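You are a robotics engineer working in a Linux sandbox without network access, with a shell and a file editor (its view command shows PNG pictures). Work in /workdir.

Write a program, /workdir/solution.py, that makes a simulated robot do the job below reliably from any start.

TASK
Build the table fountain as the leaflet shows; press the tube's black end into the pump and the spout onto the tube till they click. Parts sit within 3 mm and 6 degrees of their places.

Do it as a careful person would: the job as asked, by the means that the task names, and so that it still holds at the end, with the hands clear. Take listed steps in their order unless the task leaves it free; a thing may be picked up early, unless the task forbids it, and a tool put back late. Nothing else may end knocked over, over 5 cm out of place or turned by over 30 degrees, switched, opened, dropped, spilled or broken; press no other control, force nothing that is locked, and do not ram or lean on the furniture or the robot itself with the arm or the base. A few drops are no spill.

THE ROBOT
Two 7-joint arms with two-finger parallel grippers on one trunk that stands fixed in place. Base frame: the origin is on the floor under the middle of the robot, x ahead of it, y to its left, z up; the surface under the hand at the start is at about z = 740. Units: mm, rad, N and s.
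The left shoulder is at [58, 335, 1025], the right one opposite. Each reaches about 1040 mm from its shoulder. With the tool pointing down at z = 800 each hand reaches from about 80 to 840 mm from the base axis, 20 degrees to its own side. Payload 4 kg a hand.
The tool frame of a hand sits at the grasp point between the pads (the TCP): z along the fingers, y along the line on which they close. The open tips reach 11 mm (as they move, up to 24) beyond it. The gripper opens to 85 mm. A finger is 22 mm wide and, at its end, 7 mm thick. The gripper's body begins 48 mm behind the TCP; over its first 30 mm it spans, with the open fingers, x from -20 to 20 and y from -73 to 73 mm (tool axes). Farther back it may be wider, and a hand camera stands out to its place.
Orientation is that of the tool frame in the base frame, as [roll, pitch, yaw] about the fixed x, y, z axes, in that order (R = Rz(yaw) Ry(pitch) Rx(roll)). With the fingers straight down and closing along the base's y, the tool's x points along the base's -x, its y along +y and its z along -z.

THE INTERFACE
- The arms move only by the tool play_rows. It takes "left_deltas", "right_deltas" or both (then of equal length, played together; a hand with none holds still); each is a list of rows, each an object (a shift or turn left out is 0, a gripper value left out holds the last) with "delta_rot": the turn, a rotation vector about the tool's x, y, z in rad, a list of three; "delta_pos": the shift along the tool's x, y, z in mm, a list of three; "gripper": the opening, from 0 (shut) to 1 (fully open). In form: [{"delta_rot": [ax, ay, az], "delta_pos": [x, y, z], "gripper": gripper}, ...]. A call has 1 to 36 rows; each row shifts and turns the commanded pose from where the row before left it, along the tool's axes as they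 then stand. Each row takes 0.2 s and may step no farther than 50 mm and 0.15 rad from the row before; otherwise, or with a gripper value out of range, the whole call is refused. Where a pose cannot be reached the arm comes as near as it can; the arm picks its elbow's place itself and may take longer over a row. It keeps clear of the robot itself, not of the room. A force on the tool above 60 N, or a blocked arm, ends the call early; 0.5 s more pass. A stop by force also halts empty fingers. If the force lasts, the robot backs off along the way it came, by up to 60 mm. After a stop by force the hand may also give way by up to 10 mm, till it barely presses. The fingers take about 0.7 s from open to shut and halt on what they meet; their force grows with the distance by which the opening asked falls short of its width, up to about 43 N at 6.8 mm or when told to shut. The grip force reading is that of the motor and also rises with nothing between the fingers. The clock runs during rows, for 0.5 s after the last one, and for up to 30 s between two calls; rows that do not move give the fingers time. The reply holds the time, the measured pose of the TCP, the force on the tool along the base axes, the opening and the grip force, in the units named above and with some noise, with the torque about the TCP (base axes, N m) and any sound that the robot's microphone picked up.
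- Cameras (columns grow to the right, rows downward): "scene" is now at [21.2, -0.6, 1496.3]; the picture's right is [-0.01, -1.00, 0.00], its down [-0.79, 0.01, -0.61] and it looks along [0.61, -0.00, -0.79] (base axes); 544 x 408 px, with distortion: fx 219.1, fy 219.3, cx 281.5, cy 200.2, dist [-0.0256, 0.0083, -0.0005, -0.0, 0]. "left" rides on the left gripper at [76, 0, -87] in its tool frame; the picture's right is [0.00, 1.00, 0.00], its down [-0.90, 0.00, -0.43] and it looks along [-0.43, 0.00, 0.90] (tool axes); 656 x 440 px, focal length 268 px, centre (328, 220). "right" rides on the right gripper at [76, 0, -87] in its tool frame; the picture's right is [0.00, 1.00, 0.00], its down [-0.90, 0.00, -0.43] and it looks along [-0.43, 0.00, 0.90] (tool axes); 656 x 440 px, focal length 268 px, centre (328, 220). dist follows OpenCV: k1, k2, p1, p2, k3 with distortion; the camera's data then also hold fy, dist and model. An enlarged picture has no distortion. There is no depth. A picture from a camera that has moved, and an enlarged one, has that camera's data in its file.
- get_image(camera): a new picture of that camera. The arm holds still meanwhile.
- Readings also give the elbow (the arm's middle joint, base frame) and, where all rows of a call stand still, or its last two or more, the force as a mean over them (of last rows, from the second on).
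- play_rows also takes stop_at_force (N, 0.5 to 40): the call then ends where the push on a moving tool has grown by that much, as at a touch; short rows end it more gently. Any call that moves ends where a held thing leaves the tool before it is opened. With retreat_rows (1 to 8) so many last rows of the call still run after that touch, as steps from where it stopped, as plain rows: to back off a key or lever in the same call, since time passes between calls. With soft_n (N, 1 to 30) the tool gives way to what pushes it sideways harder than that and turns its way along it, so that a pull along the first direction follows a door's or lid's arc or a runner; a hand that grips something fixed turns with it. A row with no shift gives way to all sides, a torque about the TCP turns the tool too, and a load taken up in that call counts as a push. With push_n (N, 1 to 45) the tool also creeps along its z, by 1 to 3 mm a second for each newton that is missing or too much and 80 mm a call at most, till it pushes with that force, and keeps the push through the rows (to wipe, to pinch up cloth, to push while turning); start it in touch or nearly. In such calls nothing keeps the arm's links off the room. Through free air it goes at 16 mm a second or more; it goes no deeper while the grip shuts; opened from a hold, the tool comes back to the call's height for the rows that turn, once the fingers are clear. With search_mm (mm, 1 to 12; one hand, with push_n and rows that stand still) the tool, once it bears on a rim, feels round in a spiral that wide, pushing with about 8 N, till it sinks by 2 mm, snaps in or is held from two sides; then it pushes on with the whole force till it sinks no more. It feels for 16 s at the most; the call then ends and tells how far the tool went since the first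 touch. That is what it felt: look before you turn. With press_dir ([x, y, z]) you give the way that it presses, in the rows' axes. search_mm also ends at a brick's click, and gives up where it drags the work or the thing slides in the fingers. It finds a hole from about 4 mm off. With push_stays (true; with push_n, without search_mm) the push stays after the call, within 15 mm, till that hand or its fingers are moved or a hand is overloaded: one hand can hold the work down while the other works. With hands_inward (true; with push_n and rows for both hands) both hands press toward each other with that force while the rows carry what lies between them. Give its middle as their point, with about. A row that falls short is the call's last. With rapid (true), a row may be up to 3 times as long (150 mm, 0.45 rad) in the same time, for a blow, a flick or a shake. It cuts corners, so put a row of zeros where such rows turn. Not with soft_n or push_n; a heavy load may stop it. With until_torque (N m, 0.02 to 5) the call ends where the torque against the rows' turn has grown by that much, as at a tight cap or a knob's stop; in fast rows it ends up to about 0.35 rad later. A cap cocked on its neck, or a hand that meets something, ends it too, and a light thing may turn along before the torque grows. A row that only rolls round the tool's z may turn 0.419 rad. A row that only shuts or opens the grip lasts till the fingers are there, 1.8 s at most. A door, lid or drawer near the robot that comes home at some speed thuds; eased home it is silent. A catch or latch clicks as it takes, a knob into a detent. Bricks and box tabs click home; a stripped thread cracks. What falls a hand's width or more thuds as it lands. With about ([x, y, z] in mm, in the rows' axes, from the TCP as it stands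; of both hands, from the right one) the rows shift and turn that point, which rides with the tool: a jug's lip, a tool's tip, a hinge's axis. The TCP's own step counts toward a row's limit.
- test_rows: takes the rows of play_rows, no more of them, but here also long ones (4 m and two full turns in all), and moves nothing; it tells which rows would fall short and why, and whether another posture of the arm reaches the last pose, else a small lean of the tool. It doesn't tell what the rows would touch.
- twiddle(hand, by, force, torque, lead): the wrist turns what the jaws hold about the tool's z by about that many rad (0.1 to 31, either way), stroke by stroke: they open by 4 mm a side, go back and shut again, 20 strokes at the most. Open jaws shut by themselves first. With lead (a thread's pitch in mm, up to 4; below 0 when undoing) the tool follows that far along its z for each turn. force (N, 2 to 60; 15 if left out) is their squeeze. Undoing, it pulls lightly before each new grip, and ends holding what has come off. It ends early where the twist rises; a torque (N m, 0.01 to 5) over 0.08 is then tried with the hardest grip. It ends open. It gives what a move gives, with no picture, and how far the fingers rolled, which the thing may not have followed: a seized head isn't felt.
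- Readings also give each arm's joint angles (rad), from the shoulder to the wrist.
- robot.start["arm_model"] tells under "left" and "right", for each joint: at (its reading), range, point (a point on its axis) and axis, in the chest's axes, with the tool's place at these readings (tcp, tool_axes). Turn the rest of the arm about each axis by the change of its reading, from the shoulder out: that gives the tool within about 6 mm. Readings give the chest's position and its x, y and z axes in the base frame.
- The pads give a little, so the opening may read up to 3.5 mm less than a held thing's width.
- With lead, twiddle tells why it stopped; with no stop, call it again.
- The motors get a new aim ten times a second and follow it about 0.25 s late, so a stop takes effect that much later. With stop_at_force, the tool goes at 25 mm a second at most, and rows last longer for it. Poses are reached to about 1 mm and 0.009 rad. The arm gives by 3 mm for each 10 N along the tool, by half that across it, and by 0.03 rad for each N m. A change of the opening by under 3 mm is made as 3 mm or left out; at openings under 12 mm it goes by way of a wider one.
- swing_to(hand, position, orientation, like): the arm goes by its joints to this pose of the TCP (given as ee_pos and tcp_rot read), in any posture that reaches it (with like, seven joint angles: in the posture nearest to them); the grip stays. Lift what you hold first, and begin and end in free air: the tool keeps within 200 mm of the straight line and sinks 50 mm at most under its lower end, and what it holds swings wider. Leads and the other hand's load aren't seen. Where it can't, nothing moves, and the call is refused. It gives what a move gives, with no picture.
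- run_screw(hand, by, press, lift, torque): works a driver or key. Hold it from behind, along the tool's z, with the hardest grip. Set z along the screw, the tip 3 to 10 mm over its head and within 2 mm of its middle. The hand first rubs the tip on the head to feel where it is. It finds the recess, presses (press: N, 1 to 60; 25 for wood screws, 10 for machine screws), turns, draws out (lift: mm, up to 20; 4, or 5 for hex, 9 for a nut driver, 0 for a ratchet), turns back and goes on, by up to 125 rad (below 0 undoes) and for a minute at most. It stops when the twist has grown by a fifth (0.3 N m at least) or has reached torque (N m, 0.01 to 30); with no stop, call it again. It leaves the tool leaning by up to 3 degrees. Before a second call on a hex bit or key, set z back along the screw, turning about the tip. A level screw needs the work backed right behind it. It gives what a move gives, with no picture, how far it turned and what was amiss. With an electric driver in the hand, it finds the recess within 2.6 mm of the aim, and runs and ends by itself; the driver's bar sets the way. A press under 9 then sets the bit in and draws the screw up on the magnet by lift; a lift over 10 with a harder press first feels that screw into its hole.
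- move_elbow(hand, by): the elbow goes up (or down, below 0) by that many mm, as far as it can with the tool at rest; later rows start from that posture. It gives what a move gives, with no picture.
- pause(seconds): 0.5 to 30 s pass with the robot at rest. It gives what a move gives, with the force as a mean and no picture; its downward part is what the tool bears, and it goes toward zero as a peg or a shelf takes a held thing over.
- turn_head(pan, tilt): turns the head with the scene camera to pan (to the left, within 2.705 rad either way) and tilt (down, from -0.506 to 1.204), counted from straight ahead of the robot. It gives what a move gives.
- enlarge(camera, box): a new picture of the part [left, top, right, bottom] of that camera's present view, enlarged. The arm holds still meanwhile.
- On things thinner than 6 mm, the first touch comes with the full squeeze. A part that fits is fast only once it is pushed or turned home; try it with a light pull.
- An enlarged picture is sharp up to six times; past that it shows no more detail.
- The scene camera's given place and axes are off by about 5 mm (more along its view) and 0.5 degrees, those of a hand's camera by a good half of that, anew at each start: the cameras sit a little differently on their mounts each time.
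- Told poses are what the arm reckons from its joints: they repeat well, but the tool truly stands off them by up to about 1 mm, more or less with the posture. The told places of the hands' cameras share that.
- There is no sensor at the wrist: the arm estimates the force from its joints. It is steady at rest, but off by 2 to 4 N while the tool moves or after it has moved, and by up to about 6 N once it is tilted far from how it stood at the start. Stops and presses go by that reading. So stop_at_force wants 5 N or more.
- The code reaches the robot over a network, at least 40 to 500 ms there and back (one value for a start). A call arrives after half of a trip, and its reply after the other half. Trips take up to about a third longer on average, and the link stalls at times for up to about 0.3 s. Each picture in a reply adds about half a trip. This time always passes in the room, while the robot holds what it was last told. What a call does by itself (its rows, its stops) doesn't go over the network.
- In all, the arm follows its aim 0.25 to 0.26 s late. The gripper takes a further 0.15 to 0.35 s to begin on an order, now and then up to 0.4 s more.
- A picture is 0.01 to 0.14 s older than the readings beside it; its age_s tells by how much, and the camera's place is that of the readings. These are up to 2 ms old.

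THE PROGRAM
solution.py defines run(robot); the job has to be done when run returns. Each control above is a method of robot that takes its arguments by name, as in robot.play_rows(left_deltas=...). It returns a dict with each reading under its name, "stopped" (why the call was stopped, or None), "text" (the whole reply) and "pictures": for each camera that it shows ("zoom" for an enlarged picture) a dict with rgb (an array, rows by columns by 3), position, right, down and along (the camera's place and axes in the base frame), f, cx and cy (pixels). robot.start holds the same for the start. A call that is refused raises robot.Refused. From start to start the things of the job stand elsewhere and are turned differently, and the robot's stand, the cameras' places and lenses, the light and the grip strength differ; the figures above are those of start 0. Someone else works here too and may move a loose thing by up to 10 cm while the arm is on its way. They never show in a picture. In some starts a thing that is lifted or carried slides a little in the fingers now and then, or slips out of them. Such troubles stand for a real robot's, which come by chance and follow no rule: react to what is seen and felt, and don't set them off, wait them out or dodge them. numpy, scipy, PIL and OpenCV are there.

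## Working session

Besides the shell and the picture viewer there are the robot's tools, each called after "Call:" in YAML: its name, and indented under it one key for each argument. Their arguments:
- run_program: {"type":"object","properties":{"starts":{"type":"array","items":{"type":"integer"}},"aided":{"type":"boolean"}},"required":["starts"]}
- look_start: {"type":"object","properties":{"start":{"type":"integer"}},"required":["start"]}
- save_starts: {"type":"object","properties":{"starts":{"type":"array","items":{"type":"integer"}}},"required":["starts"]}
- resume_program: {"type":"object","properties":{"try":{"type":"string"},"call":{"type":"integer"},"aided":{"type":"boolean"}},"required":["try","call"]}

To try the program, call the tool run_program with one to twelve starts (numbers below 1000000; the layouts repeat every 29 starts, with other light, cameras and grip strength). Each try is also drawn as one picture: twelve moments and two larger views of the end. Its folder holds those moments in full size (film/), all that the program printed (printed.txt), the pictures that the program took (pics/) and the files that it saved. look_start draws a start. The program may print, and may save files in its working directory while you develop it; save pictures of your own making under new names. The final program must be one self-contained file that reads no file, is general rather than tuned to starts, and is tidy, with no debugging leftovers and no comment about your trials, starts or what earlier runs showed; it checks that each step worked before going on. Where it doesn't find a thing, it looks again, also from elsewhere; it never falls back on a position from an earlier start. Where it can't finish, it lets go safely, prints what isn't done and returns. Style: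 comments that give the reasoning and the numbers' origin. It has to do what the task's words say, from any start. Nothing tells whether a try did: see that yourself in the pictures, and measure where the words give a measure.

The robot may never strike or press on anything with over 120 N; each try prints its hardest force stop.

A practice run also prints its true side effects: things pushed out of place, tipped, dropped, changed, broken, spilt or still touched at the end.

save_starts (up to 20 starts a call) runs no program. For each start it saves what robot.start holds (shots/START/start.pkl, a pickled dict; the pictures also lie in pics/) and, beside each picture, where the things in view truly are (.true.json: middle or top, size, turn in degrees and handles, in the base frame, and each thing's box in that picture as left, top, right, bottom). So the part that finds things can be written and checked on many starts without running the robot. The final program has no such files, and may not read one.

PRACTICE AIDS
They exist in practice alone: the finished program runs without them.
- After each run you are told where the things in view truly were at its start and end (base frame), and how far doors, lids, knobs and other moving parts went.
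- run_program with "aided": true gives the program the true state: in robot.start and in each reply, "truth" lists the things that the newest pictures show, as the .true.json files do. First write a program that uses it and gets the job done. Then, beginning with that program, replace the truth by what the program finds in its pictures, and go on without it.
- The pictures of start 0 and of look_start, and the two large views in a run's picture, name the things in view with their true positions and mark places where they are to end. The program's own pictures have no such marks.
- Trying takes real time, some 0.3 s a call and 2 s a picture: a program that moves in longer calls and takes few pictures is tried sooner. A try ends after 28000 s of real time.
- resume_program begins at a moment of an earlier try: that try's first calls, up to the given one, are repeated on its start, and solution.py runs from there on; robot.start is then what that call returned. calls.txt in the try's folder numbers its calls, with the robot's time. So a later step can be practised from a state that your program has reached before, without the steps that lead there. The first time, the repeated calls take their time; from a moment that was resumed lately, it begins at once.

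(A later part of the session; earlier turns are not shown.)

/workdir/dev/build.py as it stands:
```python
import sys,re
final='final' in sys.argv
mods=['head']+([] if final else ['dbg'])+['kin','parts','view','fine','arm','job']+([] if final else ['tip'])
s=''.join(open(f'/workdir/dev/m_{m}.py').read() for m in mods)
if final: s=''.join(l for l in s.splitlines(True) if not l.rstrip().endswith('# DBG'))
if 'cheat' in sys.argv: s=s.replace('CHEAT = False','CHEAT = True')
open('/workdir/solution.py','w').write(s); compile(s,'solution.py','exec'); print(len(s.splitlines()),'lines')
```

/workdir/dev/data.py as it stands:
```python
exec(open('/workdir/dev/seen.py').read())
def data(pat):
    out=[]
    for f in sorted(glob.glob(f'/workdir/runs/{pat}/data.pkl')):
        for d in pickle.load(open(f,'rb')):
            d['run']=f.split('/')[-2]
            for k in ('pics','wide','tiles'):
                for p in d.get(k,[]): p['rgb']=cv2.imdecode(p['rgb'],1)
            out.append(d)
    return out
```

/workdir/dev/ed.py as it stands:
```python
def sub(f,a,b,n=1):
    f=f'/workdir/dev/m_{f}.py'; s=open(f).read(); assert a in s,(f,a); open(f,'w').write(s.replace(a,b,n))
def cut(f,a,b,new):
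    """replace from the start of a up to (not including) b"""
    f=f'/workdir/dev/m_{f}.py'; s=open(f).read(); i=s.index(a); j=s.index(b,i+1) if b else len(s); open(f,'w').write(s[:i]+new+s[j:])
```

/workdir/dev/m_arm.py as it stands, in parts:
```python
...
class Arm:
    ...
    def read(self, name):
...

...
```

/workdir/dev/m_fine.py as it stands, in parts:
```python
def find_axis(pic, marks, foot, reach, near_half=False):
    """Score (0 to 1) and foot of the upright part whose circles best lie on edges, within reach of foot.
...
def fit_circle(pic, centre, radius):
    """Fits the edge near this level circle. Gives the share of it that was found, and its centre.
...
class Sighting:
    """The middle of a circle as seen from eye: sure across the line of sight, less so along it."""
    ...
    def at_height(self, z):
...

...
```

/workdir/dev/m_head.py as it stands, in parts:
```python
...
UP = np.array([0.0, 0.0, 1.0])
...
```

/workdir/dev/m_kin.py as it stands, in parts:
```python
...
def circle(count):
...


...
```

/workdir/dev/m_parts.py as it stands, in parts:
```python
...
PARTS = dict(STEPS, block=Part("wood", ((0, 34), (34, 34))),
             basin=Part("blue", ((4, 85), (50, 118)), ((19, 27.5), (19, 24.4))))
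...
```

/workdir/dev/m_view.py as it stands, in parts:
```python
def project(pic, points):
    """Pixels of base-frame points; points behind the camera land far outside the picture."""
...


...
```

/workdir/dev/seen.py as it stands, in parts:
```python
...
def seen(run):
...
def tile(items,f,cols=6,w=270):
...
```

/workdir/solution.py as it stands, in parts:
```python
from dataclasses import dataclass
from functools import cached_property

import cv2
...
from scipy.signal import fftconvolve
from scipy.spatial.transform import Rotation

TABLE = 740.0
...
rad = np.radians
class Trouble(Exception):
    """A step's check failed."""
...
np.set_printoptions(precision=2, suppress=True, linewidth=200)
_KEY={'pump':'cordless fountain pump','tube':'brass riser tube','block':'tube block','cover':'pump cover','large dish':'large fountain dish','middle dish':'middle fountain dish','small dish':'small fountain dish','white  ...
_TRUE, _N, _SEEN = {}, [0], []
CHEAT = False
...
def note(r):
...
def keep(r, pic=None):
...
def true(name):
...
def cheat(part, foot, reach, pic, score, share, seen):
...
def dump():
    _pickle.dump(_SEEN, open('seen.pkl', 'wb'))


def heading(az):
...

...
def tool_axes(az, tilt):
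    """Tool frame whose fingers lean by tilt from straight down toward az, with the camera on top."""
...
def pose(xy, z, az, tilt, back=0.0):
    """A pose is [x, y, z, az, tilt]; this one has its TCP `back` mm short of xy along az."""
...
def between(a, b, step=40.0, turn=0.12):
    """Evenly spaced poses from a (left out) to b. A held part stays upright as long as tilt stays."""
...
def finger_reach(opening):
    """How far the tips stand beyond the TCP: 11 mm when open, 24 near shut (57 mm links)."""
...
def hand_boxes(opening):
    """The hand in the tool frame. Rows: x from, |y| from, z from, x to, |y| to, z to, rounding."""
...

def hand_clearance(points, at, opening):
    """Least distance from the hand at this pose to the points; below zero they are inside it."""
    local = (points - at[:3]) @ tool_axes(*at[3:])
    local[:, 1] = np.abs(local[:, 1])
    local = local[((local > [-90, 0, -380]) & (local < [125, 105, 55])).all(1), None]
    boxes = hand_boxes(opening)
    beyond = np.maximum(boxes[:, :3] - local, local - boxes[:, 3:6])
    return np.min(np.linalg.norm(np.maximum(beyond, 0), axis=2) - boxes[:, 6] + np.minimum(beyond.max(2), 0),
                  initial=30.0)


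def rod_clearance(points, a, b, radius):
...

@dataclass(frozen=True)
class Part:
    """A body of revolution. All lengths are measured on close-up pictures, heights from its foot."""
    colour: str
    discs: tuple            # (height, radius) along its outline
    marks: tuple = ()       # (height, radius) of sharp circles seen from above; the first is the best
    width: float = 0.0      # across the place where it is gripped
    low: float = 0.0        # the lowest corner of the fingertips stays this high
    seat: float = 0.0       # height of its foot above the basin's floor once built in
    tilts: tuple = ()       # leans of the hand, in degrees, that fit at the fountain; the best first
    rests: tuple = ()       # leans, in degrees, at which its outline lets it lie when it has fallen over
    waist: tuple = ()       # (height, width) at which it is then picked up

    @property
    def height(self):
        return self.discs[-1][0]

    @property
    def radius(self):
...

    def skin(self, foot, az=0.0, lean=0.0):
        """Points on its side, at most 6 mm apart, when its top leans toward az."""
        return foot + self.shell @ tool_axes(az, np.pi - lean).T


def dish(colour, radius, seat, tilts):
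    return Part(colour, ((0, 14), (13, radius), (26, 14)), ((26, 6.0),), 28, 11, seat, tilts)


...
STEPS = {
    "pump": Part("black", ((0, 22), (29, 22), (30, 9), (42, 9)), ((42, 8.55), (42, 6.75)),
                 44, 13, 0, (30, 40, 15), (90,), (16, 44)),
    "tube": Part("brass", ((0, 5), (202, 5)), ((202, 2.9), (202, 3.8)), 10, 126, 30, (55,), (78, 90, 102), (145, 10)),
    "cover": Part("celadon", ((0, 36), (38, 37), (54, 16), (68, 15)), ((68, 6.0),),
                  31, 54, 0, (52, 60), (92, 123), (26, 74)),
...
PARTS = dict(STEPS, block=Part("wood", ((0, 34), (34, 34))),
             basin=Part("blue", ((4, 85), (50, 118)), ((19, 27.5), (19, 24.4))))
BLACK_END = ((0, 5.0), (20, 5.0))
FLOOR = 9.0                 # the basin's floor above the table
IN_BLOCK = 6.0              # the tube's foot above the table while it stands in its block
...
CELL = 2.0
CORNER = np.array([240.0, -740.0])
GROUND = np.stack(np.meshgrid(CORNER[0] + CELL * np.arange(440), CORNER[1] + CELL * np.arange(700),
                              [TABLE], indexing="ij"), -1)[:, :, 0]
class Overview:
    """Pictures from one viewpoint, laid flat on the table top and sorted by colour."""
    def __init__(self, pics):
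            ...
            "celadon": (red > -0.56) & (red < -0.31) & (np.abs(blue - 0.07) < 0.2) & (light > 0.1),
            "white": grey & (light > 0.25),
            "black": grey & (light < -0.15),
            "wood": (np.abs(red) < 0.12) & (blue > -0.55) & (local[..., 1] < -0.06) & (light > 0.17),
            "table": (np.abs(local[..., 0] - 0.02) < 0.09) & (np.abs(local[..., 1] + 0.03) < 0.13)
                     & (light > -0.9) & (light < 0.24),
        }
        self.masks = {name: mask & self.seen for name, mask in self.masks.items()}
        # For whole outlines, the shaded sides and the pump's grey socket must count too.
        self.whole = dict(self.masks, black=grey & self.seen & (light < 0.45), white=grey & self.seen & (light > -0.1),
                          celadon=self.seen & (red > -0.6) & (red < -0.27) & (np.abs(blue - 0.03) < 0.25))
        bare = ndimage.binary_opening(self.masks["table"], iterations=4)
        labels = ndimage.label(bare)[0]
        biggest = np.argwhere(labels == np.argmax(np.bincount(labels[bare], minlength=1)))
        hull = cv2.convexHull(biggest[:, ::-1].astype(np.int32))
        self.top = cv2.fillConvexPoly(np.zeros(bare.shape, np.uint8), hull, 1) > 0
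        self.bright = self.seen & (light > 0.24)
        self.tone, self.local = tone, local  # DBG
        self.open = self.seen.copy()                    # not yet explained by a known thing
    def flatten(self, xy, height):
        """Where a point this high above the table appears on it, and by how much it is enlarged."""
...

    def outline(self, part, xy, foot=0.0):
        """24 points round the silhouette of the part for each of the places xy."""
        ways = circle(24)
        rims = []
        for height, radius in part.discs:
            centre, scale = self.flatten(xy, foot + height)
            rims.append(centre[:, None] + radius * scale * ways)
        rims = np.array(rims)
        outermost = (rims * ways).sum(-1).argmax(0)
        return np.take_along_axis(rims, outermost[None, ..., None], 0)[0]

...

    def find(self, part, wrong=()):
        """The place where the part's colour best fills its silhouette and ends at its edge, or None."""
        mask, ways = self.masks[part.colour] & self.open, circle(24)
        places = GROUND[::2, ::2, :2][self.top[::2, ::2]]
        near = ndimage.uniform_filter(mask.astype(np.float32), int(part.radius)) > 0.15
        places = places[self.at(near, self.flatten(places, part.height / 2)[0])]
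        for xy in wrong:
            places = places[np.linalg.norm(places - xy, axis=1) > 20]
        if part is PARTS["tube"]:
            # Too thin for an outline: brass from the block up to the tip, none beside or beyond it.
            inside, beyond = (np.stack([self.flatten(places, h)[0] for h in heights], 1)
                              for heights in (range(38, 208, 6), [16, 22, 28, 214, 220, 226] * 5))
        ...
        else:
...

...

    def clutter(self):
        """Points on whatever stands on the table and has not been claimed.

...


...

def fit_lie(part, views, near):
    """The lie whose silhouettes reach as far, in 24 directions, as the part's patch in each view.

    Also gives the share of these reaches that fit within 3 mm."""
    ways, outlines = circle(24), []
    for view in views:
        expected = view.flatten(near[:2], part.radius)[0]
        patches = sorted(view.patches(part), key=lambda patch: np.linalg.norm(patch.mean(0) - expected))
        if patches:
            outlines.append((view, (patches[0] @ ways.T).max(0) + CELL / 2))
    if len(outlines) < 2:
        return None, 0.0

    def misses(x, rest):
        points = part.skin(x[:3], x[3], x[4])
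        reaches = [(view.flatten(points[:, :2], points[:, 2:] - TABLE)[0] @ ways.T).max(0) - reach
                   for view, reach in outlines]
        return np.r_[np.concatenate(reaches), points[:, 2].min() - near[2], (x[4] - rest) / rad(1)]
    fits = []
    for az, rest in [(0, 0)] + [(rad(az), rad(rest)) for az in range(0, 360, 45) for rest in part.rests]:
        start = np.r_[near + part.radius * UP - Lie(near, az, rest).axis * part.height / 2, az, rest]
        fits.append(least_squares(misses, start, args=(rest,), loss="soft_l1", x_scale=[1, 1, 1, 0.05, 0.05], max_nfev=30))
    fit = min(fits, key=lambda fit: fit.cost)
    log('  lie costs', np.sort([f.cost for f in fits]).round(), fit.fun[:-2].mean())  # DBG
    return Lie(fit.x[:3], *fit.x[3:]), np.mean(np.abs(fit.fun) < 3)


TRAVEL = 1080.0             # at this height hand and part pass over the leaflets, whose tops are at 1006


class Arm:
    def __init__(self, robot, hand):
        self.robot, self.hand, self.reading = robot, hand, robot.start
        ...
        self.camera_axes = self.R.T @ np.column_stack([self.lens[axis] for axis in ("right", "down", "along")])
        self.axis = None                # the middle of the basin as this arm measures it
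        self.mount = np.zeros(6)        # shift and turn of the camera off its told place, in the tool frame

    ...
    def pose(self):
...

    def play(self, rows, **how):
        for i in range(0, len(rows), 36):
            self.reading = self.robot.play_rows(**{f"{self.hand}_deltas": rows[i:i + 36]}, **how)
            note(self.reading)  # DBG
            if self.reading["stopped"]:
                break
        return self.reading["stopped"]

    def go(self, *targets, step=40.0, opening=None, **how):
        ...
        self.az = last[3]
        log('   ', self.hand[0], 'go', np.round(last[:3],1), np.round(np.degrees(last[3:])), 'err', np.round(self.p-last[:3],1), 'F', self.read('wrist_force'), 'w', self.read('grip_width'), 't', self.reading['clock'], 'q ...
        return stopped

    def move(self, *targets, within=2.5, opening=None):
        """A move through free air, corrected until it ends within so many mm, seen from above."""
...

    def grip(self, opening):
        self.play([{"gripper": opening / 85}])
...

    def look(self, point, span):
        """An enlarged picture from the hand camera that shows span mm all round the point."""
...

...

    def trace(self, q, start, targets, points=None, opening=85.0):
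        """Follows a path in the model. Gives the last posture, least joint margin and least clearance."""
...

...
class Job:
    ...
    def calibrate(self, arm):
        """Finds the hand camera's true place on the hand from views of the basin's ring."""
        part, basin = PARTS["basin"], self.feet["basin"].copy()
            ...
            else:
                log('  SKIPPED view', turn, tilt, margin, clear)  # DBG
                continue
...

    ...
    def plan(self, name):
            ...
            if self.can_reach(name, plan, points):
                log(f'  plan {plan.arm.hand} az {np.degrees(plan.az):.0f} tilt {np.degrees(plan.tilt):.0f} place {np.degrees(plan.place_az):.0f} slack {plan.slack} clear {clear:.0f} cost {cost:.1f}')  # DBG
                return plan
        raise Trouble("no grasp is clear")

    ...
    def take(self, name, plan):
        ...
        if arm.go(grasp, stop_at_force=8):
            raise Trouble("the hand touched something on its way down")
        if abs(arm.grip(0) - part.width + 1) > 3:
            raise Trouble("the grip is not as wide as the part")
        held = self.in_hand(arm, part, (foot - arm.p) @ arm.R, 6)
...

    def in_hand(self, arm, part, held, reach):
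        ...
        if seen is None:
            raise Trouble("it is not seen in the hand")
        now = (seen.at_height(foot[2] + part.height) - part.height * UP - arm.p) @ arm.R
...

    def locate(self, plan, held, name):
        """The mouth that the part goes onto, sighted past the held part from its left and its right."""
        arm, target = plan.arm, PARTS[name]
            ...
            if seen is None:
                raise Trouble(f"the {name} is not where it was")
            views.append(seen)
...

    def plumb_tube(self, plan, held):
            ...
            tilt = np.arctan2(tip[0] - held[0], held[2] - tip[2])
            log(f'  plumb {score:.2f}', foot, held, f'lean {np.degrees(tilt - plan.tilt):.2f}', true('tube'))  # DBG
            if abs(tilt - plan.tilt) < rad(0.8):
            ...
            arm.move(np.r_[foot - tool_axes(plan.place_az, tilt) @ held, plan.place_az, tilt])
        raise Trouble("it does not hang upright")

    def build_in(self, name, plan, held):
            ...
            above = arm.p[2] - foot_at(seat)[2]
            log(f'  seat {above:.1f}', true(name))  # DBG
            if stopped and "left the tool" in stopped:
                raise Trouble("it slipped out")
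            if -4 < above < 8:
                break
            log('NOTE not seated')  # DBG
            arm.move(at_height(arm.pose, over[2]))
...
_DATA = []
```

View /tmp/a.png

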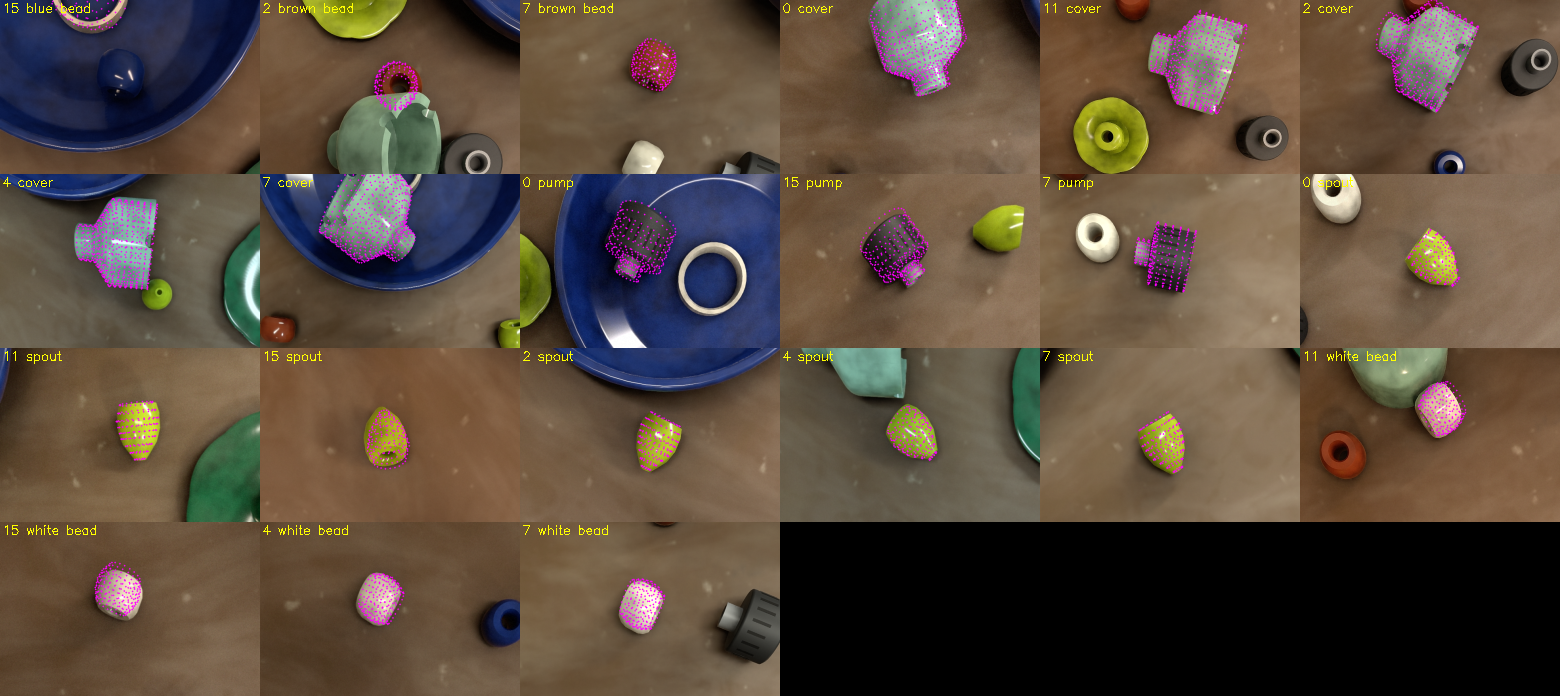

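```bash
cd /workdir && cat > /tmp/t3.py <<'EOF'
exec(open('/workdir/dev/data.py').read())
S=seen('012_start10'); items=[]
for k in (11,14):
    s=S[k]; part=PARTS['pump']; pic=s['pic']
    for rise in (0,-4,-8):
        sc,f=find_axis(pic,part.marks,s['foot']+rise*UP,s['reach']); sh,c=fit_circle(pic,f+42*UP,8.55); print(k,rise,round(sc,2),f,round(sh,2),c)
    im=pic['rgb'].copy()
    for u in project(pic,s['found']+np.c_[8.55*circle(40),np.zeros(40)]): cv2.circle(im,tuple(u.astype(int)),2,(255,0,255),-1)
    items.append((str(k),im))
tile(items,'/tmp/a.png',cols=2,w=500)
for d in data('013_*'):
    if d['kind']=='hand' and d['name']!='tube':
        T=d['true'][d['name']]; part=PARTS[d['name']]; foot=np.r_[T['centre'][:2],740+9*(T['foot_top_z'][0]==749)]
        out=[]
        for pic in d['pics']:
            sc,f=find_axis(pic,part.marks,foot,12); sh,c=fit_circle(pic,f+part.height*UP,part.marks[0][1]); out+=[sc,sh]
        print(d['name'],T['tilt'],np.round(out,2))
EOF
python3 /tmp/t3.py | sort -s -k1,2; grep -h -A9 "seat " runs/012_start1/log.txt | awk '/seat/{n++} n==2' | cut -c1-130 | head -12; grep -h -B1 "seat " runs/012_*/log.txt | grep seat | awk '{print $2}' | tr '\n' ' '
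```

```text
11 -4 0.68 [450.57 380.73 736.  ] 0.92 [452.32 380.95 780.97]
11 -8 0.61 [448.32 380.23 732.  ] 0.5 [442.79 379.36 764.46]
11 0 0.66 [452.82 380.98 740.  ] 0.92 [452.31 380.95 780.96]
14 -4 0.59 [651.44  91.96 809.29] 0.85 [649.99  92.56 847.59]
14 -8 0.66 [649.94  92.71 805.29] 0.85 [649.99  92.56 847.59]
14 0 0.51 [655.94  88.46 813.29] 0.49 [653.87  89.91 849.37]
blue bead 180 [0.92 0.72 0.77 0.97 0.75 1.  ]
blue bead 0 [0.89 0.82 0.94 1.   0.82 1.  ]
blue bead 90 [0.28 0.46 0.3  0.38 0.36 0.62]
blue bead 0 [0.99 1.   0.9  1.   0.9  1.  ]
blue bead 180 [0.97 0.96 0.78 0.93 0.74 0.99]
brown bead 0 [0.73 0.58 0.79 1.   0.72 0.69]
brown bead 0 [0.98 1.   0.84 0.99 0.77 0.89]
brown bead 0 [0.97 1.   0.68 0.76 0.82 1.  ]
brown bead 180 [0.99 1.   0.8  1.   0.81 1.  ]
brown bead 90 [0.33 0.43 0.39 0.39 0.38 0.51]
cover 0 [0.98 0.99 0.96 1.   0.96 1.  ]
cover 122 [0.21 0.46 0.19 0.31 0.2  0.43]
cover 92 [0.25 0.43 0.26 0.4  0.21 0.51]
cover 92 [0.3  0.35 0.28 0.4  0.18 0.35]
cover 92 [0.18 0.39 0.18 0.44 0.16 0.47]
cover 92 [0.25 0.39 0.17 0.46 0.18 0.51]
pump 0 [0.98 1.   0.95 1.   0.82 0.92]
pump 0 [0.99 1.   0.97 1.   0.83 0.97]
pump 0 [0.98 1.   0.93 0.96 0.82 0.94]
pump 91 [0.19 0.39 0.19 0.44 0.22 0.42]
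pump 91 [0.24 0.44 0.22 0.4  0.23 0.35]
pump 91 [0.26 0.36 0.27 0.39 0.28 0.4 ]
spout 107 [0.43 0.83 0.36 0.6  0.3  0.9 ]
spout 107 [0.37 0.79 0.34 0.62 0.35 0.61]
spout 107 [0.36 0.6  0.29 0.49 0.33 0.6 ]
spout 107 [0.52 0.75 0.43 0.49 0.66 0.64]
spout 107 [0.58 0.57 0.5  0.64 0.42 0.79]
spout 87 [0.27 0.42 0.26 0.76 0.26 0.75]
white bead 0 [0.86 0.61 0.65 0.57 0.63 0.82]
white bead 90 [0.34 0.42 0.32 0.5  0.28 0.47]
white bead 90 [0.29 0.38 0.33 0.46 0.32 0.57]
white bead 90 [0.32 0.24 0.3  0.42 0.31 0.44]
white bead 90 [0.3  0.53 0.3  0.4  0.4  0.42]
  seat 1.5 TRUE [561.0, 184.0] z [817.0, 1019.0] tilt 0
    l go [625.9  73.6 927. ] [-25.  55.] err [0.  0.2 2. ] F [1.  2.3 3.9] w 9.7 t 157.6 q [ 0.7  0.6  0.4  2.1  0.4 -0.5 -0.5]
    l go [625.9  73.8 927. ] [-25.  55.] err [0.2 0.  1.9] F [0.4 2.7 6.7] w 9.7 t 158.8 q [ 0.7  0.6  0.4  2.1  0.4 -0.5 -0.5]
    l go [626.1  73.8 926.9] [-25.  55.] err [ 0.3 -0.9  1.9] F [-0.3  2.4  8.7] w 9.7 t 159.8 q [ 0.7  0.6  0.4  2.1  0.4 -0.5 -0
    l go [626.4  72.9 926.8] [-25.  55.] err [0.1 0.  1.9] F [-0.5  3.1 11.5] w 9.7 t 161.1 q [ 0.7  0.6  0.4  2.1  0.4 -0.5 -0.5]
    l go [626.5  72.9 926.7] [-25.  55.] err [0.3 0.  2.1] F [-0.8  3.5 13.2] w 9.7 t 162.2 q [ 0.7  0.6  0.4  2.1  0.4 -0.5 -0.5]
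    l go [626.8  72.9 926.8] [-25.  56.] err [0.2 0.1 1.9] F [-0.7  3.2 14.7] w 9.7 t 163.3 q [ 0.7  0.6  0.4  2.1  0.4 -0.5 -0.5]
    TEXT ['heard: snap']
    l go [627.   73.  926.7] [-25.  56.] err [0.2 0.1 0.8] F [-0.4  2.8 16.5] w 9.7 t 164.5 q [ 0.7  0.6  0.4  2.1  0.4 -0.6 -0.4]
    l go [627.2  73.1 939.5] [-25.  56.] err [ -0.8   0.4 -11.8] F [2.2 0.7 1.4] w 9.7 t 165.6 q [ 0.7  0.6  0.4  2.1  0.4 -0.5 -0
--
0.3 1.5 -0.2 0.1 0.2 -0.1 -0.1 0.2 0.4 2.4 15.8 0.1 1.5 0.5 0.4 -0.5 -0.2 -0.2 0.2 -0.3 1.6 0.4 1.6 -0.1 -0.0 -0.9 0.4 0.2 -0.0 -0.3 1.7 -0.0 1.1 -0.1 -0.1 -0.0 0.3 0.4 0.3 -0.0 1.6 -0.4 1.2 -0.1 -0.5 -0.1 -0.1 0.1 0.0 0.1 1.3 -0.2 1.7 0.1 -0.0 -0.0 -0.1 0.3 0.0 0.3 1.2 0.0 1.6 -0.0 1.3 -0.0 1.2 0.2 0.1 -0.3 0.1 -0.2 1.9 0.1 1.4 -0.0 2.1 -0.3 0.0 -1.1 -0.2 2.9 1.2 2.2 1.3 0.2 -0.2 -0.1 6.0 0.2 0.2 0.0 1.3 0.7 1.6 0.1 0.5 0.6 -0.5 -0.0 2.9 0.3 1.0 
```

View /tmp/a.png

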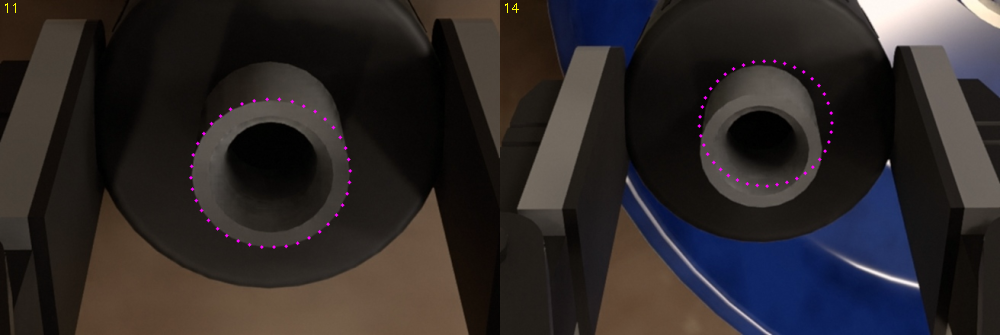

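```bash
cd /workdir && cat > /tmp/t4.py <<'EOF'
exec(open('/workdir/dev/data.py').read())
import collections
R=collections.defaultdict(list)
for d in sorted(glob.glob('/workdir/runs/012_*')):
    S=seen(d.split('/')[-1])
    for s in S:
        name=s['name']; T=s['true']
        if name in('basin','tube') or not T or T['tilt']>10: continue
        part=PARTS[name]; pic=s['pic']; h,r=part.marks[0]
        dist=np.linalg.norm(s['foot']+h*UP-pic['position'])
        if s['reach'] not in (6,10): continue
        sc,f,rise=max(((*find_axis(pic,part.marks,s['foot']+z*UP,s['reach']),z) for z in (0,-4,-8)),key=lambda r:r[0])
        sh,c=fit_circle(pic,f+h*UP,r)
        zt=T['centre'][2]+h/2
        R[name].append((s['reach'],dist,c[2]-zt,s['foot'][2]+h-zt,sc,sh,np.linalg.norm(Sighting(pic['position'],c).at_height(zt)[:2]-T['centre'][:2])))
for n,v in R.items():
    v=np.array(v); print(n,'dist',v[:,1].mean().round(),'min score',v[:,4].min().round(2),'share',v[:,5].min().round(2),'xy',v[:,6].max().round(1)); print('  pick ',v[v[:,0]==6,2].round(1)); print('  later',v[v[:,0]==10,2].round(1)); print('  sunk ',v[v[:,0]==10,3].round(1))
EOF
python3 /tmp/t4.py
```

```text
pump dist 109.0 min score 0.6 share 0.78 xy 1.9
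  pick  [-0.3 -1.  -0.3 -0.8  0.2  0.4 -0.2 -0.1 -0.4 -0.4 -0.1 -0.2]
  later [-0.1 -0.4  0.3 -0.6 -0.2  0.1  0.3  0.   0.2 -0.4  0.1  0.5]
  sunk  [-0.1  7.3  0.1 -0.4 -0.3 -1.3 -0.8  0.5 -0.4 -0.7  0.6  0.5]
cover dist 124.0 min score 0.87 share 0.92 xy 2.6
  pick  [ 0.7  1.1  0.4 -1.2  0.7  0.  -1.1  1.1  0.2  0.3  1.1]
  later [ 0.5  1.3  0.7 -0.6  0.6  0.3  1.4 -0.1  0.8  0.5]
  sunk  [ 0.   0.6  0.8  0.2  0.1  0.9  0.4  0.2  0.7 -0.7]
large dish dist 126.0 min score 0.66 share 0.94 xy 2.5
  pick  [1.1 0.1 0.9 0.6 1.7 0.9 1.6 0.9 1.3 1.4 1.3]
  later [1.5 1.1 1.9 1.6 0.7 1.8 1.5 0.7 1.1 2.5]
  sunk  [-0.6  0.3 -0.2 -0.6 -0.9  0.6  0.6  2.1 -0.5  0.6]
white bead dist 117.0 min score 0.57 share 0.78 xy 2.1
  pick  [0.5 0.9 0.7 0.7 0.9 0.3 1.  0.4 1.4 0.9]
  later [ 0.3  0.2  0.5  0.8  0.8  0.1  0.4 -0.1  1.   1.1]
  sunk  [ 0.2 -0.8 -1.3 -0.2 -0.8  0.1 -0.5 -0.3 -0.8  1. ]
middle dish dist 127.0 min score 0.88 share 0.94 xy 2.8
  pick  [ 0.7 -0.1  0.3  0.8  1.   1.   0.6  1.1  1.8 -0.3]
  later [0.5 0.2 0.7 1.1 1.  1.3 1.2 1.  2.  0.6]
  sunk  [-0.  -0.1 -0.1  0.8 -0.  -0.   0.1  0.2  6.8  0.2]
brown bead dist 119.0 min score 0.75 share 0.93 xy 1.7
  pick  [0.8 1.3 0.2 0.5 0.7 1.1 0.9 0.6 1.1 1.2]
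  later [ 0.7  0.5  0.4  1.1  0.7  0.6  0.3 -0.3  1.5  0.8]
  sunk  [ 0.2 -0.2  0.2  0.9  0.6  0.  -1.1 -1.6  0.6 -0.2]
small dish dist 124.0 min score 0.68 share 0.62 xy 1.7
  pick  [-7.4  0.2  0.4 -0.8  0.8 -9.6 -3.3  0.4 -1.   0.9  1.4]
  later [ 1.   1.7  0.5 -1.5  0.5  0.6  1.1  0.1  1.   1.2]
  sunk  [-1.2  0.3  0.2  0.3  0.3 -0.2  0.2 -0.7 -0.1  2.5]
blue bead dist 117.0 min score 0.57 share 0.72 xy 2.1
  pick  [ 0.6  0.9  0.9 -0.7  0.8  0.6  1.1  0.3  1.4  0.6]
  later [ 1.1  0.8  0.5 -0.8  0.1  0.5  0.9 -0.3  1.2  1.8]
  sunk  [ 0.6 -0.3 -0.4 -0.  -0.9 -0.   0.1  1.8  0.3  1.1]
spout dist 106.0 min score 0.56 share 0.67 xy 1.3
  pick  [-0.1 -0.7 -7.1  1.2  0.9 -3.3  0.1 -1.9  0.3 -5.1]
  later [ 0.5 -8.2 -7.1  0.6 -6.1 -4.6 -9.9 -6.4 -3.5 -6.1]
  sunk  [ 0.4  0.2  0.  -0.   0.  -0.5  0.4 -0.3  0.7  0.2]
```

```bash
cd /workdir && python3 - <<'EOF'
exec(open('/workdir/dev/ed.py').read())
# ---- parts
sub('parts','''@dataclass(frozen=True)
class Part:''','''@dataclass
class Lie:
    """How a thing rests: its foot, by how much its top leans toward az, and the level that it rests on."""
    foot: np.ndarray
    az: float = 0.0
    lean: float = 0.0
    ground: float = TABLE

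    @property
    def axis(self):
        return np.sin(self.lean) * heading(self.az) + np.cos(self.lean) * UP

    def reversed(self, height):
        return Lie(self.foot + height * self.axis, self.az + np.pi, np.pi - self.lean, self.ground)


@dataclass(frozen=True)
class Part:''')
cut('parts','    def skin(','def dish(','''    def skin(self, lie):
        """Points on its side, at most 6 mm apart."""
        return lie.foot + self.shell @ tool_axes(lie.az, np.pi - lie.lean).T


''')
sub('parts','''             basin=Part("blue", ((4, 85), (50, 118)), ((19, 27.5), (19, 24.4))))''','''             basin=Part("blue", ((4, 85), (50, 118))),
             ring=Part("white", ((9, 26), (19, 26)), ((19, 27.5), (19, 24.4))))''')
# ---- kin
sub('kin','''def hand_clearance(''','''def hand_depth(tilt, opening):
    """How far the lowest corner of the hand is under the TCP."""
    boxes = hand_boxes(opening)
    return np.max(boxes[:, 5] * np.cos(tilt) - (boxes[:, [0, 3]] * np.sin(tilt)).min(1) + boxes[:, 6])


def hand_clearance(''')
# ---- view
cut('view','    def outline(','    def find(','''    def outline(self, part, xy):
        """24 points round the silhouette of the part if it stands at each of the places xy."""
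        ways = circle(24)
        rims = []
        for height, radius in part.discs:
            centre, scale = self.flatten(xy, height)
            rims.append(centre[:, None] + radius * scale * ways)
        rims = np.array(rims)
        outermost = (rims * ways).sum(-1).argmax(0)
        return np.take_along_axis(rims, outermost[None, ..., None], 0)[0]

    def shadow(self, points):
        return self.flatten(points[:, :2], points[:, 2:] - TABLE)[0]

    def claim(self, skin):
        """Marks a known thing's silhouette, and 4 mm round it, as explained."""
        rim = (self.shadow(skin)[:, None] + 4 * circle(8)).reshape(-1, 2)
        corners = cv2.convexHull(np.round((rim - CORNER) / CELL)[:, ::-1].astype(np.int32))
        self.open &= cv2.fillConvexPoly(np.zeros(self.open.shape, np.uint8), corners, 1) == 0

    def shows(self, colour, points):
        """The share of the points at which that colour is seen."""
        return self.at(self.whole[colour], self.shadow(points)).mean()

''')
sub('view','''                          celadon=''','''                          brass=self.masks["brass"] | self.masks["black"],
                          celadon=''')
sub('view','''        self.whole = dict(''','''        self.whole = dict(''')
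sub('view','# For whole outlines, the shaded sides and the pump\'s grey socket must count too.',"# For whole outlines, the shaded sides, the pump's grey socket and the tube's black end count too.")
sub('view','''    def clutter(self):''','''    def free_spots(self, room):
        """Places with that much bare table all round; roomy ones in front of the robot first."""
        gap = CELL * ndimage.distance_transform_edt(ndimage.binary_closing(self.masks["table"], iterations=3) & self.top)
        spots, gap = GROUND[::12, ::12].reshape(-1, 3), gap[::12, ::12].ravel()
        order = np.argsort(np.linalg.norm((spots[:, :2] - [560, 0]) * [1, 0.3], axis=1) - 3 * np.minimum(gap, room + 70))
        return spots[order[gap[order] > room]]

    def clutter(self):''')
cut('fine','@dataclass\nclass Lie',None,'''def fit_lie(part, views, near):
    """The lie whose silhouettes reach as far, in 24 directions, as the part's patch in each view.

    near is a point on the surface under the part. Gives None unless two thirds of the reaches fit."""
    ways, outlines = circle(24), []
    for view in views:
        expected = view.flatten(near[:2], near[2] - TABLE + part.radius)[0]
        patches = sorted(view.patches(part), key=lambda patch: np.linalg.norm(patch.mean(0) - expected))
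        if patches:
            outlines.append((view, (patches[0] @ ways.T).max(0) + CELL / 2))
    if len(outlines) < 2:
        return None

    def misses(x, rest):
        # The last unknown is the fringe by which blur widens a bright patch and narrows a dark one.
        skin = part.skin(Lie(x[:3], x[3], x[4]))
        reaches = np.concatenate([(view.shadow(skin) @ ways.T).max(0) - reach for view, reach in outlines])
        return np.r_[reaches + 1.5 * np.tanh(x[5]), skin[:, 2].min() - near[2], (x[4] - rest) / rad(1), x[5]]
    fits = []
    for az, rest in [(0, 0)] + [(rad(az), rad(rest)) for az in range(0, 360, 45) for rest in part.rests]:
        start = np.r_[near + part.radius * UP - Lie(near, az, rest).axis * part.height / 2, az, rest, 0]
        fits.append(least_squares(misses, start, args=(rest,), loss="soft_l1", max_nfev=30,
                                  x_scale=[1, 1, 1, 0.05, 0.05, 1]))
    fit = min(fits, key=lambda fit: fit.cost)
    log('  lie costs', np.sort([f.cost for f in fits]).round()[::2], len(outlines), f'share {np.mean(np.abs(fit.fun) < 3):.2f} lean {np.degrees(fit.x[4]):.0f} az {np.degrees(fit.x[3]):.0f} off {fit.fun[-3]:.1f} mid', fit.x[:3] + Lie(near, *fit.x[3:5]).axis * part.height / 2)  # DBG
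    if np.mean(np.abs(fit.fun) < 3) < 0.66 or not -12 < fit.fun[-3] < 30:
        return None
    if abs(fit.x[4]) < rad(30):
        middle = fit.x[:3] + Lie(near, *fit.x[3:5]).axis * part.height / 2
        return Lie(np.r_[middle[:2], near[2]], ground=near[2])
    return Lie(fit.x[:3], fit.x[3], fit.x[4], near[2])
''')
# ---- arm
sub('arm','''        self.axis = None    ''','''        self.snapped = False
        self.axis = None    ''')
sub('arm','''    def play(self''','''    def bearing(self, point):
        away = point[:2] - self.chain.points[1, :2]
        return np.arctan2(away[1], away[0])

    def distance(self, point):
        return np.linalg.norm(point[:2] - self.chain.points[1, :2])

    def play(self''')
sub('arm','''            note(self.reading)  # DBG
''','''            note(self.reading)  # DBG
            self.snapped |= "snap" in self.reading["text"]
''')
cut('arm','    def look(','    def trace(','''    def picture(self, box):
        reply = self.robot.enlarge(camera=self.hand, box=[float(edge) for edge in box])
        pic = dict(reply["pictures"]["zoom"])
        turn = cv2.Rodrigues(self.R @ self.mount[3:])[0]
        pic.update({axis: turn @ pic[axis] for axis in ("right", "down", "along")},
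                   position=pic["position"] + self.R @ self.mount[:3])
        keep(reply, pic)  # DBG
        return pic

    def overview(self):
        """What the hand camera sees above the open fingers, whose tips are 58 px under the middle."""
        pic = self.picture([0, 0, self.lens["rgb"].shape[1], self.lens["cy"] + 50])
        _WIDE.append(pic)  # DBG
        return Overview([pic])

    def look(self, point, span):
        """An enlarged picture from the hand camera that shows span mm all round the point."""
        seen = ((point - self.p) @ self.R - self.camera) @ self.camera_axes
        size = np.array(self.lens["rgb"].shape[1::-1])
        half = size * np.clip(2 * self.lens["f"] * span / seen[2] / size[1], 1 / 6, 1) / 2
        middle = np.clip([self.lens["cx"], self.lens["cy"]] + self.lens["f"] * seen[:2] / seen[2], half, size - half)
        return self.picture([*(middle - half), *(middle + half)])

    def sight(self, part, foot, reach, rises=(0,), least=0.45):
        """Sighting of the part's first mark if the part stands within reach of foot, else None.

        Circles that are there score 0.55 to 1; chance edges seldom pass 0.4."""
        height, radius = part.marks[0]
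        pic = self.look(foot + height * UP, reach + max(r for _, r in part.marks) + 4)
        score, found = max((find_axis(pic, part.marks, foot + rise * UP, reach) for rise in rises), key=lambda r: r[0])
        share, centre = fit_circle(pic, found + height * UP, radius)
        seen = Sighting(pic["position"], centre)
        cheat(part, foot, reach, pic, score, share, seen)  # DBG
        return seen if score > least and share > 0.4 else None

''')
sub('arm','''    def grip(self''','''    def rise(self):
        if self.p[2] < TRAVEL - 5:
            self.move(at_height(self.pose, TRAVEL))

    def grip(self''')
sub('dbg','_TRUE, _N, _SEEN = {}, [0], []','_TRUE, _N, _SEEN, _WIDE, _DATA = {}, [0], [], [], []')
sub('dbg',"    _pickle.dump(_SEEN, open('seen.pkl', 'wb'))","    _pickle.dump(_SEEN, open('seen.pkl', 'wb')); _pickle.dump(_DATA, open('data.pkl', 'wb'))\ndef png(pics):\n    return [dict(t, rgb=cv2.imencode('.png', t['rgb'])[1]) for t in pics]")
EOF
cat > dev/m_job.py <<'EOF'


# Large things claim their places first, so that they are not taken for smaller ones of their colour.
SEARCH_ORDER = ("basin", "tube", "block", "large dish", "middle dish", "cover", "small dish",
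                "brown bead", "blue bead", "spout", "white bead", "pump")
ATTEMPTS = 8


@dataclass
class Plan:
    """How a hand takes a part, and the pose at which it is to let it go."""
    arm: Arm
    part: Part
    lie: Lie
    az: float
    tilt: float
    end_tilt: float
    cost: float
    slack: float = 20.0         # the fingers open this much wider than the part
    end: np.ndarray = None
    held: np.ndarray = None     # the part's foot in the tool frame, once it has been gripped

    @property
    def width(self):
        return self.part.waist[1] if self.lie.lean else self.part.width

    @property
    def opening(self):
        return min(self.width + self.slack, 85)

    @property
    def grasp(self):
        """Has the part between the outer halves of the pads, and the hand clear of what it rests on."""
        lie, depth = self.lie, hand_depth(self.tilt, self.width)
        if not lie.lean:
            back = 6 if self.width < 15 else 14 * np.sin(self.tilt)
            return pose(lie.foot, lie.foot[2] + self.part.low + depth, self.az, self.tilt, back)
        waist = lie.foot + self.part.waist[0] * lie.axis
        back = max(finger_reach(self.width) - 11, (lie.ground + depth - waist[2]) / np.cos(self.tilt))
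        return np.r_[waist - back * tool_axes(self.az, self.tilt)[:, 2], self.az, self.tilt]

    def in_tool(self, points):
        return (points - self.grasp[:3]) @ tool_axes(self.az, self.tilt)

    def placing(self, foot, az, tilt):
        """The pose that has the part's foot there."""
        held = self.in_tool(self.lie.foot) if self.held is None else self.held
        return np.r_[foot - tool_axes(az, tilt) @ held, az, tilt]


class Job:
    def __init__(self, robot):
        self.robot = robot
        self.arms = [Arm(robot, "left"), Arm(robot, "right")]
        self.built = []
        self.lies = {}                                  # how each thing rests
        self.wrong = {name: [] for name in PARTS}       # places that close looks have ruled out
        self.tried = []                                 # plans for the present part that failed
        self.bias = np.zeros(3)                         # what the scene camera's place is off by
        self.basin = self.view = self.clutter = None

    # Looking over the table

    def park(self):
        for arm in self.arms:
            arm.park()

    def scene_view(self):
        self.park()
        pic = self.robot.get_image(camera="scene")["pictures"]["scene"]
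        tiles = []
        for sides in ((-60, 580), (-640, 60)):
            corners = project(pic, [[x, y, TABLE] for x in (270, 1120) for y in sides])
            box = np.clip([corners.min(0), corners.max(0)], 0, pic["rgb"].shape[1::-1])
            reply = self.robot.enlarge(camera="scene", box=box.ravel().tolist())
            keep(reply)  # DBG
            tile = reply["pictures"]["zoom"]
            tiles.append(dict(tile, position=tile["position"] + self.bias))
        self.tiles = tiles  # DBG
        return Overview(tiles)

    def seat(self, name):
        return self.basin + (FLOOR + STEPS[name].seat) * UP

    def skin(self, name):
        return PARTS[name].skin(self.lies[name])

    def survey(self):
        """Finds everything anew, since things may have been moved."""
        self.view, self.lies = self.scene_view(), {}
        for name in sorted(SEARCH_ORDER, key=lambda name: name not in self.built):
            xy = None if name in self.built else self.view.find(PARTS[name], self.wrong[name])
            if name not in self.built: log(f'  find {name} {self.view.best:.2f}', xy, true(name))  # DBG
            if name in self.built:
                self.lies[name] = Lie(self.seat(name))
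            elif name == "basin":
                self.follow_basin(xy)
            elif xy is not None:
                self.lies[name] = Lie(np.r_[xy, TABLE + IN_BLOCK * (name == "tube")])
            if name in self.lies:
                self.view.claim(self.skin(name))
        self.clutter = self.view.clutter()

    def follow_basin(self, xy):
        """The hands' measure of the basin stands unless the scene camera, good to 8 mm, shows it elsewhere."""
        if xy is None and self.basin is None:
            raise Trouble("it was not found")
        if self.basin is None or (xy is not None and np.linalg.norm(xy - self.basin[:2]) > 18):
            self.basin = np.r_[xy, TABLE]
            for arm in self.arms:
                arm.axis = None
        self.lies.update({name: Lie(self.seat(name)) for name in self.built},
                         basin=Lie(self.basin), ring=Lie(self.basin))

    def obstacles(self, *without):
        return np.vstack([self.clutter] + [self.skin(name) for name in self.lies if name not in without])

    def looks_at(self, point, distance):
        """Takes a hand to the left of a place, to its near side and to its right, and yields it at each."""
        self.park()
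        obstacles = self.obstacles()
        for tilt, further, arm in product((15, 30, 45), (0, 80, 160), sorted(self.arms, key=lambda a: a.distance(point))):
            az = arm.bearing(point)
            path = [np.r_[point - tool_axes(az, rad(tilt)) @ (arm.camera + (distance + further) * np.array(way)), az, rad(tilt)]
                    for way in ((-0.3, 0.3, 0.9), (-0.05, 0, 1), (-0.3, -0.3, 0.9))]
            high = at_height(path[0], max(path[0][2], TRAVEL))
            _, margin, clear = arm.trace(arm.read("joint angles"), arm.pose, [high, *path], obstacles)
            if margin > 0.12 and clear > 25:
                arm.move(high, opening=85)
                for at in path:
                    arm.move(at)
                    yield arm
                return

    def single_out(self, name, view):
        """Claims in the view whatever could be taken for the part."""
        view.open = view.seen.copy()
        for other in self.lies:
            if other != name and (other in (*self.built, "ring") or PARTS[other].colour == PARTS[name].colour):
                view.claim(self.skin(other))
        return view

    def inspect(self, name, xy):
        """How the part rests near xy, from three close views; None if it is not there."""
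        part, views = STEPS[name], []
        near = np.r_[xy, TABLE + FLOOR * (np.linalg.norm(xy - self.basin[:2]) < PARTS["basin"].radius - 15)]
        del _WIDE[:]  # DBG
        for arm in self.looks_at(near, 210 + 0.7 * part.height):
            views.append(self.single_out(name, arm.overview()))
        _DATA.append(dict(kind='hand', name=name, point=near, true=dict(_TRUE), wide=png(_WIDE), lies={k: v.foot for k, v in self.lies.items()}, built=list(self.built)))  # DBG
        lie = fit_lie(part, views, near)
        log('  inspected', near, true(name))  # DBG
        if lie and lie.lean and name.endswith("bead"):
            # A bead's outline is much the same every way, but only a standing one shows its bore.
            foot = np.r_[(lie.foot + lie.axis * part.height / 2)[:2], near[2]]
            if arm.sight(part, foot, 8, least=0.55):
                lie = Lie(foot, ground=near[2])
        if lie and lie.lean and name == "tube":
            ends = [sum(view.shows("black", end.foot + np.arange(2, 18)[:, None] * end.axis) for view in views)
                    for end in (lie, lie.reversed(part.height))]
            log('  ends', ends)  # DBG
            lie = lie if ends[0] > ends[1] else lie.reversed(part.height)
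        return lie

    def viewpoints(self):
        """The scene camera's view, then the hands' views of what the basin and tall things hide from it."""
        yield self.view
        for aside in (220, -220):
            yield from [arm.overview() for arm in self.looks_at(self.basin + [60, aside, 0], 420)]

    def search(self, name):
        """Inspects the places that show the part's colour until it is found, standing or fallen."""
        part, done = STEPS[name], []
        last = self.tried[-1].lie.foot[:2] if self.tried else self.basin[:2]
        for view in self.viewpoints():
            # A patch's middle is about the part's radius above the table, and no silhouette has more area than this.
            places = [view.flatten(patch.mean(0), 0)[0] + (view.eye[:2] - patch.mean(0)) * part.radius / (view.eye[2] - TABLE)
                      for patch in self.single_out(name, view).patches(part)
                      if len(patch) * CELL ** 2 < 5 * part.radius * max(part.radius, part.height)
                      and view.at(view.top, patch.mean(0))]
            places.sort(key=lambda xy: np.linalg.norm(xy - last))
            log('  places', np.round(places[:6]).tolist(), true(name))  # DBG
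            for xy in places[:3]:
                if all(np.linalg.norm(xy - other) > 30 for other in done):
                    done.append(xy)
                    lie = self.inspect(name, xy)
                    if lie:
                        return lie
            if name in self.lies:
                return None         # the survey's place is still to be tried

    # Calibration

    def calibrate(self, arm, swing):
        """Finds the hand camera's true place on the hand from views of the basin's ring."""
        ring, basin = PARTS["ring"], self.basin.copy()
        ring_z = TABLE + ring.height
        views, obstacles = [], self.obstacles()
        arm.mount = np.zeros(6)
        for turn, tilt, height in ((0, 35, 330), (-60, 35, 180), (60, 35, 180), (0, 15, 180), (0, 50, 220)):
            for share in (1.0, 0.7, 0.4):
                az = arm.bearing(basin) + rad(turn + swing) * share
                over = np.r_[np.r_[basin[:2], ring_z + height] - tool_axes(az, rad(tilt)) @ arm.camera, az, rad(tilt)]
                path = [over] if views else [at_height(over, TRAVEL), over]
                _, margin, clear = arm.trace(arm.read("joint angles"), arm.pose, path, obstacles)
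                if margin > 0.15 and clear > 10:
                    break
            else:
                log('  SKIPPED view', turn, tilt, margin, clear)  # DBG
                continue
            arm.move(*path, opening=85)
            seen = arm.sight(ring, basin, 12 if views else 40, rises=np.linspace(-12, 12, 7), least=0.4)
            if seen:
                basin[:2] = seen.at_height(ring_z)[:2]
                views.append((arm.R, seen))
        if len(views) < 3:
            raise Trouble("its ring was not seen from enough sides")

        def misses(x):
            # Weighted by the errors that the robot's description gives: 3 mm and 0.3 degrees.
            out = [x[:3] / 3, x[3:6] / rad(0.3)]
            for R, seen in views:
                eye = seen.eye + R @ x[:3]
                moved = Sighting(eye, eye + cv2.Rodrigues(R @ x[3:6])[0] @ (seen.point - seen.eye))
                out.append(moved.misses(np.r_[x[6:], ring_z], 0.005 * (eye[2] - ring_z)))
            return np.concatenate(out)
        fit = least_squares(misses, np.r_[np.zeros(6), basin[:2]], x_scale=[1, 1, 1, 0.003, 0.003, 0.003, 1, 1])
        log('  mount', fit.x[:3], np.degrees(fit.x[3:6]), 'ring', fit.x[6:], true('basin'), 'worst', np.abs(fit.fun).max())  # DBG
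        if np.abs(fit.fun).max() > 8:
            raise Trouble("the views of its ring do not agree")
        arm.mount, arm.axis = fit.x[:6], np.r_[fit.x[6:], TABLE]
        self.bias += arm.axis - self.basin
        self.basin = arm.axis

    # Planning

    def around(self, name):
        """The obstacles, less the stray points that the part's own shadow and fringe leave in the clutter."""
        gap = cKDTree(self.skin(name)[:, :2]).query(self.clutter[:, :2])[0]
        return np.vstack([self.clutter[gap > 8]] + [self.skin(other) for other in self.lies if other != name])

    def choose(self, name, plans, ends, at_end):
        """The cheapest plan whose whole path is in reach and keeps hand and arm clear; None if there is none."""
        obstacles = self.around(name)
        near = obstacles[np.linalg.norm(obstacles[:, :2] - self.lies[name].foot[:2], axis=1) < 340 + 150 * (name == "tube")]
        rated = []
        for plan in plans:
            path = between(at_height(plan.grasp, TRAVEL), plan.grasp, 25)
            clear = min(hand_clearance(near, at, plan.opening) for at in path)
            repeats = sum(old.arm is plan.arm and np.cos(old.az - plan.az) > 0.9 for old in self.tried)
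            if clear > 2:
                rated.append((plan.cost + max(0, 25 - clear) ** 2 / 60 + repeats / 2, plan))
        for cost, plan in sorted(rated, key=lambda rating: rating[0]):
            arm, high = plan.arm, at_height(plan.grasp, TRAVEL)
            q, margin, clear = arm.trace(arm.read("joint angles"), arm.pose, [high, plan.grasp, high], obstacles, plan.opening)
            if margin < 0.12 or clear < 2:
                continue
            for plan.end in ends(plan):
                _, margin, room = arm.trace(q, high, [at_height(plan.end, TRAVEL), plan.end], at_end, plan.opening)
                if margin > 0.12 and room > 12:
                    log(f'  plan {plan.arm.hand} az {np.degrees(plan.az):.0f} tilt {np.degrees(plan.tilt):.0f} end', np.round(plan.end[:3]), np.degrees(plan.end[3:]).round(), f'slack {plan.slack} clear {clear:.0f} cost {cost:.1f}')  # DBG
                    return plan
        return None

    def standing_grasps(self, name, tilts):
        """The hand keeps its tilt, so the part stays upright. A hand in line with its arm is the most natural."""
        lie = self.lies[name]
        return [Plan(arm, STEPS[name], lie, arm.bearing(lie.foot) + rad(turn), rad(tilt), rad(tilt),
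                     abs(turn) / 60 + rank / 2 + (slack < 20) + arm.distance(lie.foot) / 300, slack)
                for arm, (rank, tilt), turn, slack in product(self.arms, enumerate(tilts), range(-150, 151, 10), (20, 12))]

    def fallen_grasps(self, name, tilts):
        """The fingers close across the part's axis, so that tilting the hand raises its top.

        tilts holds the hand's tilt before and after, in degrees, and the cost of each choice."""
        part, lie = STEPS[name], self.lies[name]
        lies = [lie, lie.reversed(part.height)] if name.endswith("bead") else [lie]
        return [Plan(arm, part, lie, lie.az % (2 * np.pi) + turn, rad(before), rad(after),
                     cost + (slack < 24) + arm.distance(lie.foot) / 300, slack)
                for arm, lie, (before, after, cost), turn, slack in product(self.arms, lies, tilts, (0, -2 * np.pi), (24, 14))
                if before >= -42]       # beyond that the camera would come down on the table

    def plan_to_build(self, name):
        lie = self.lies[name]
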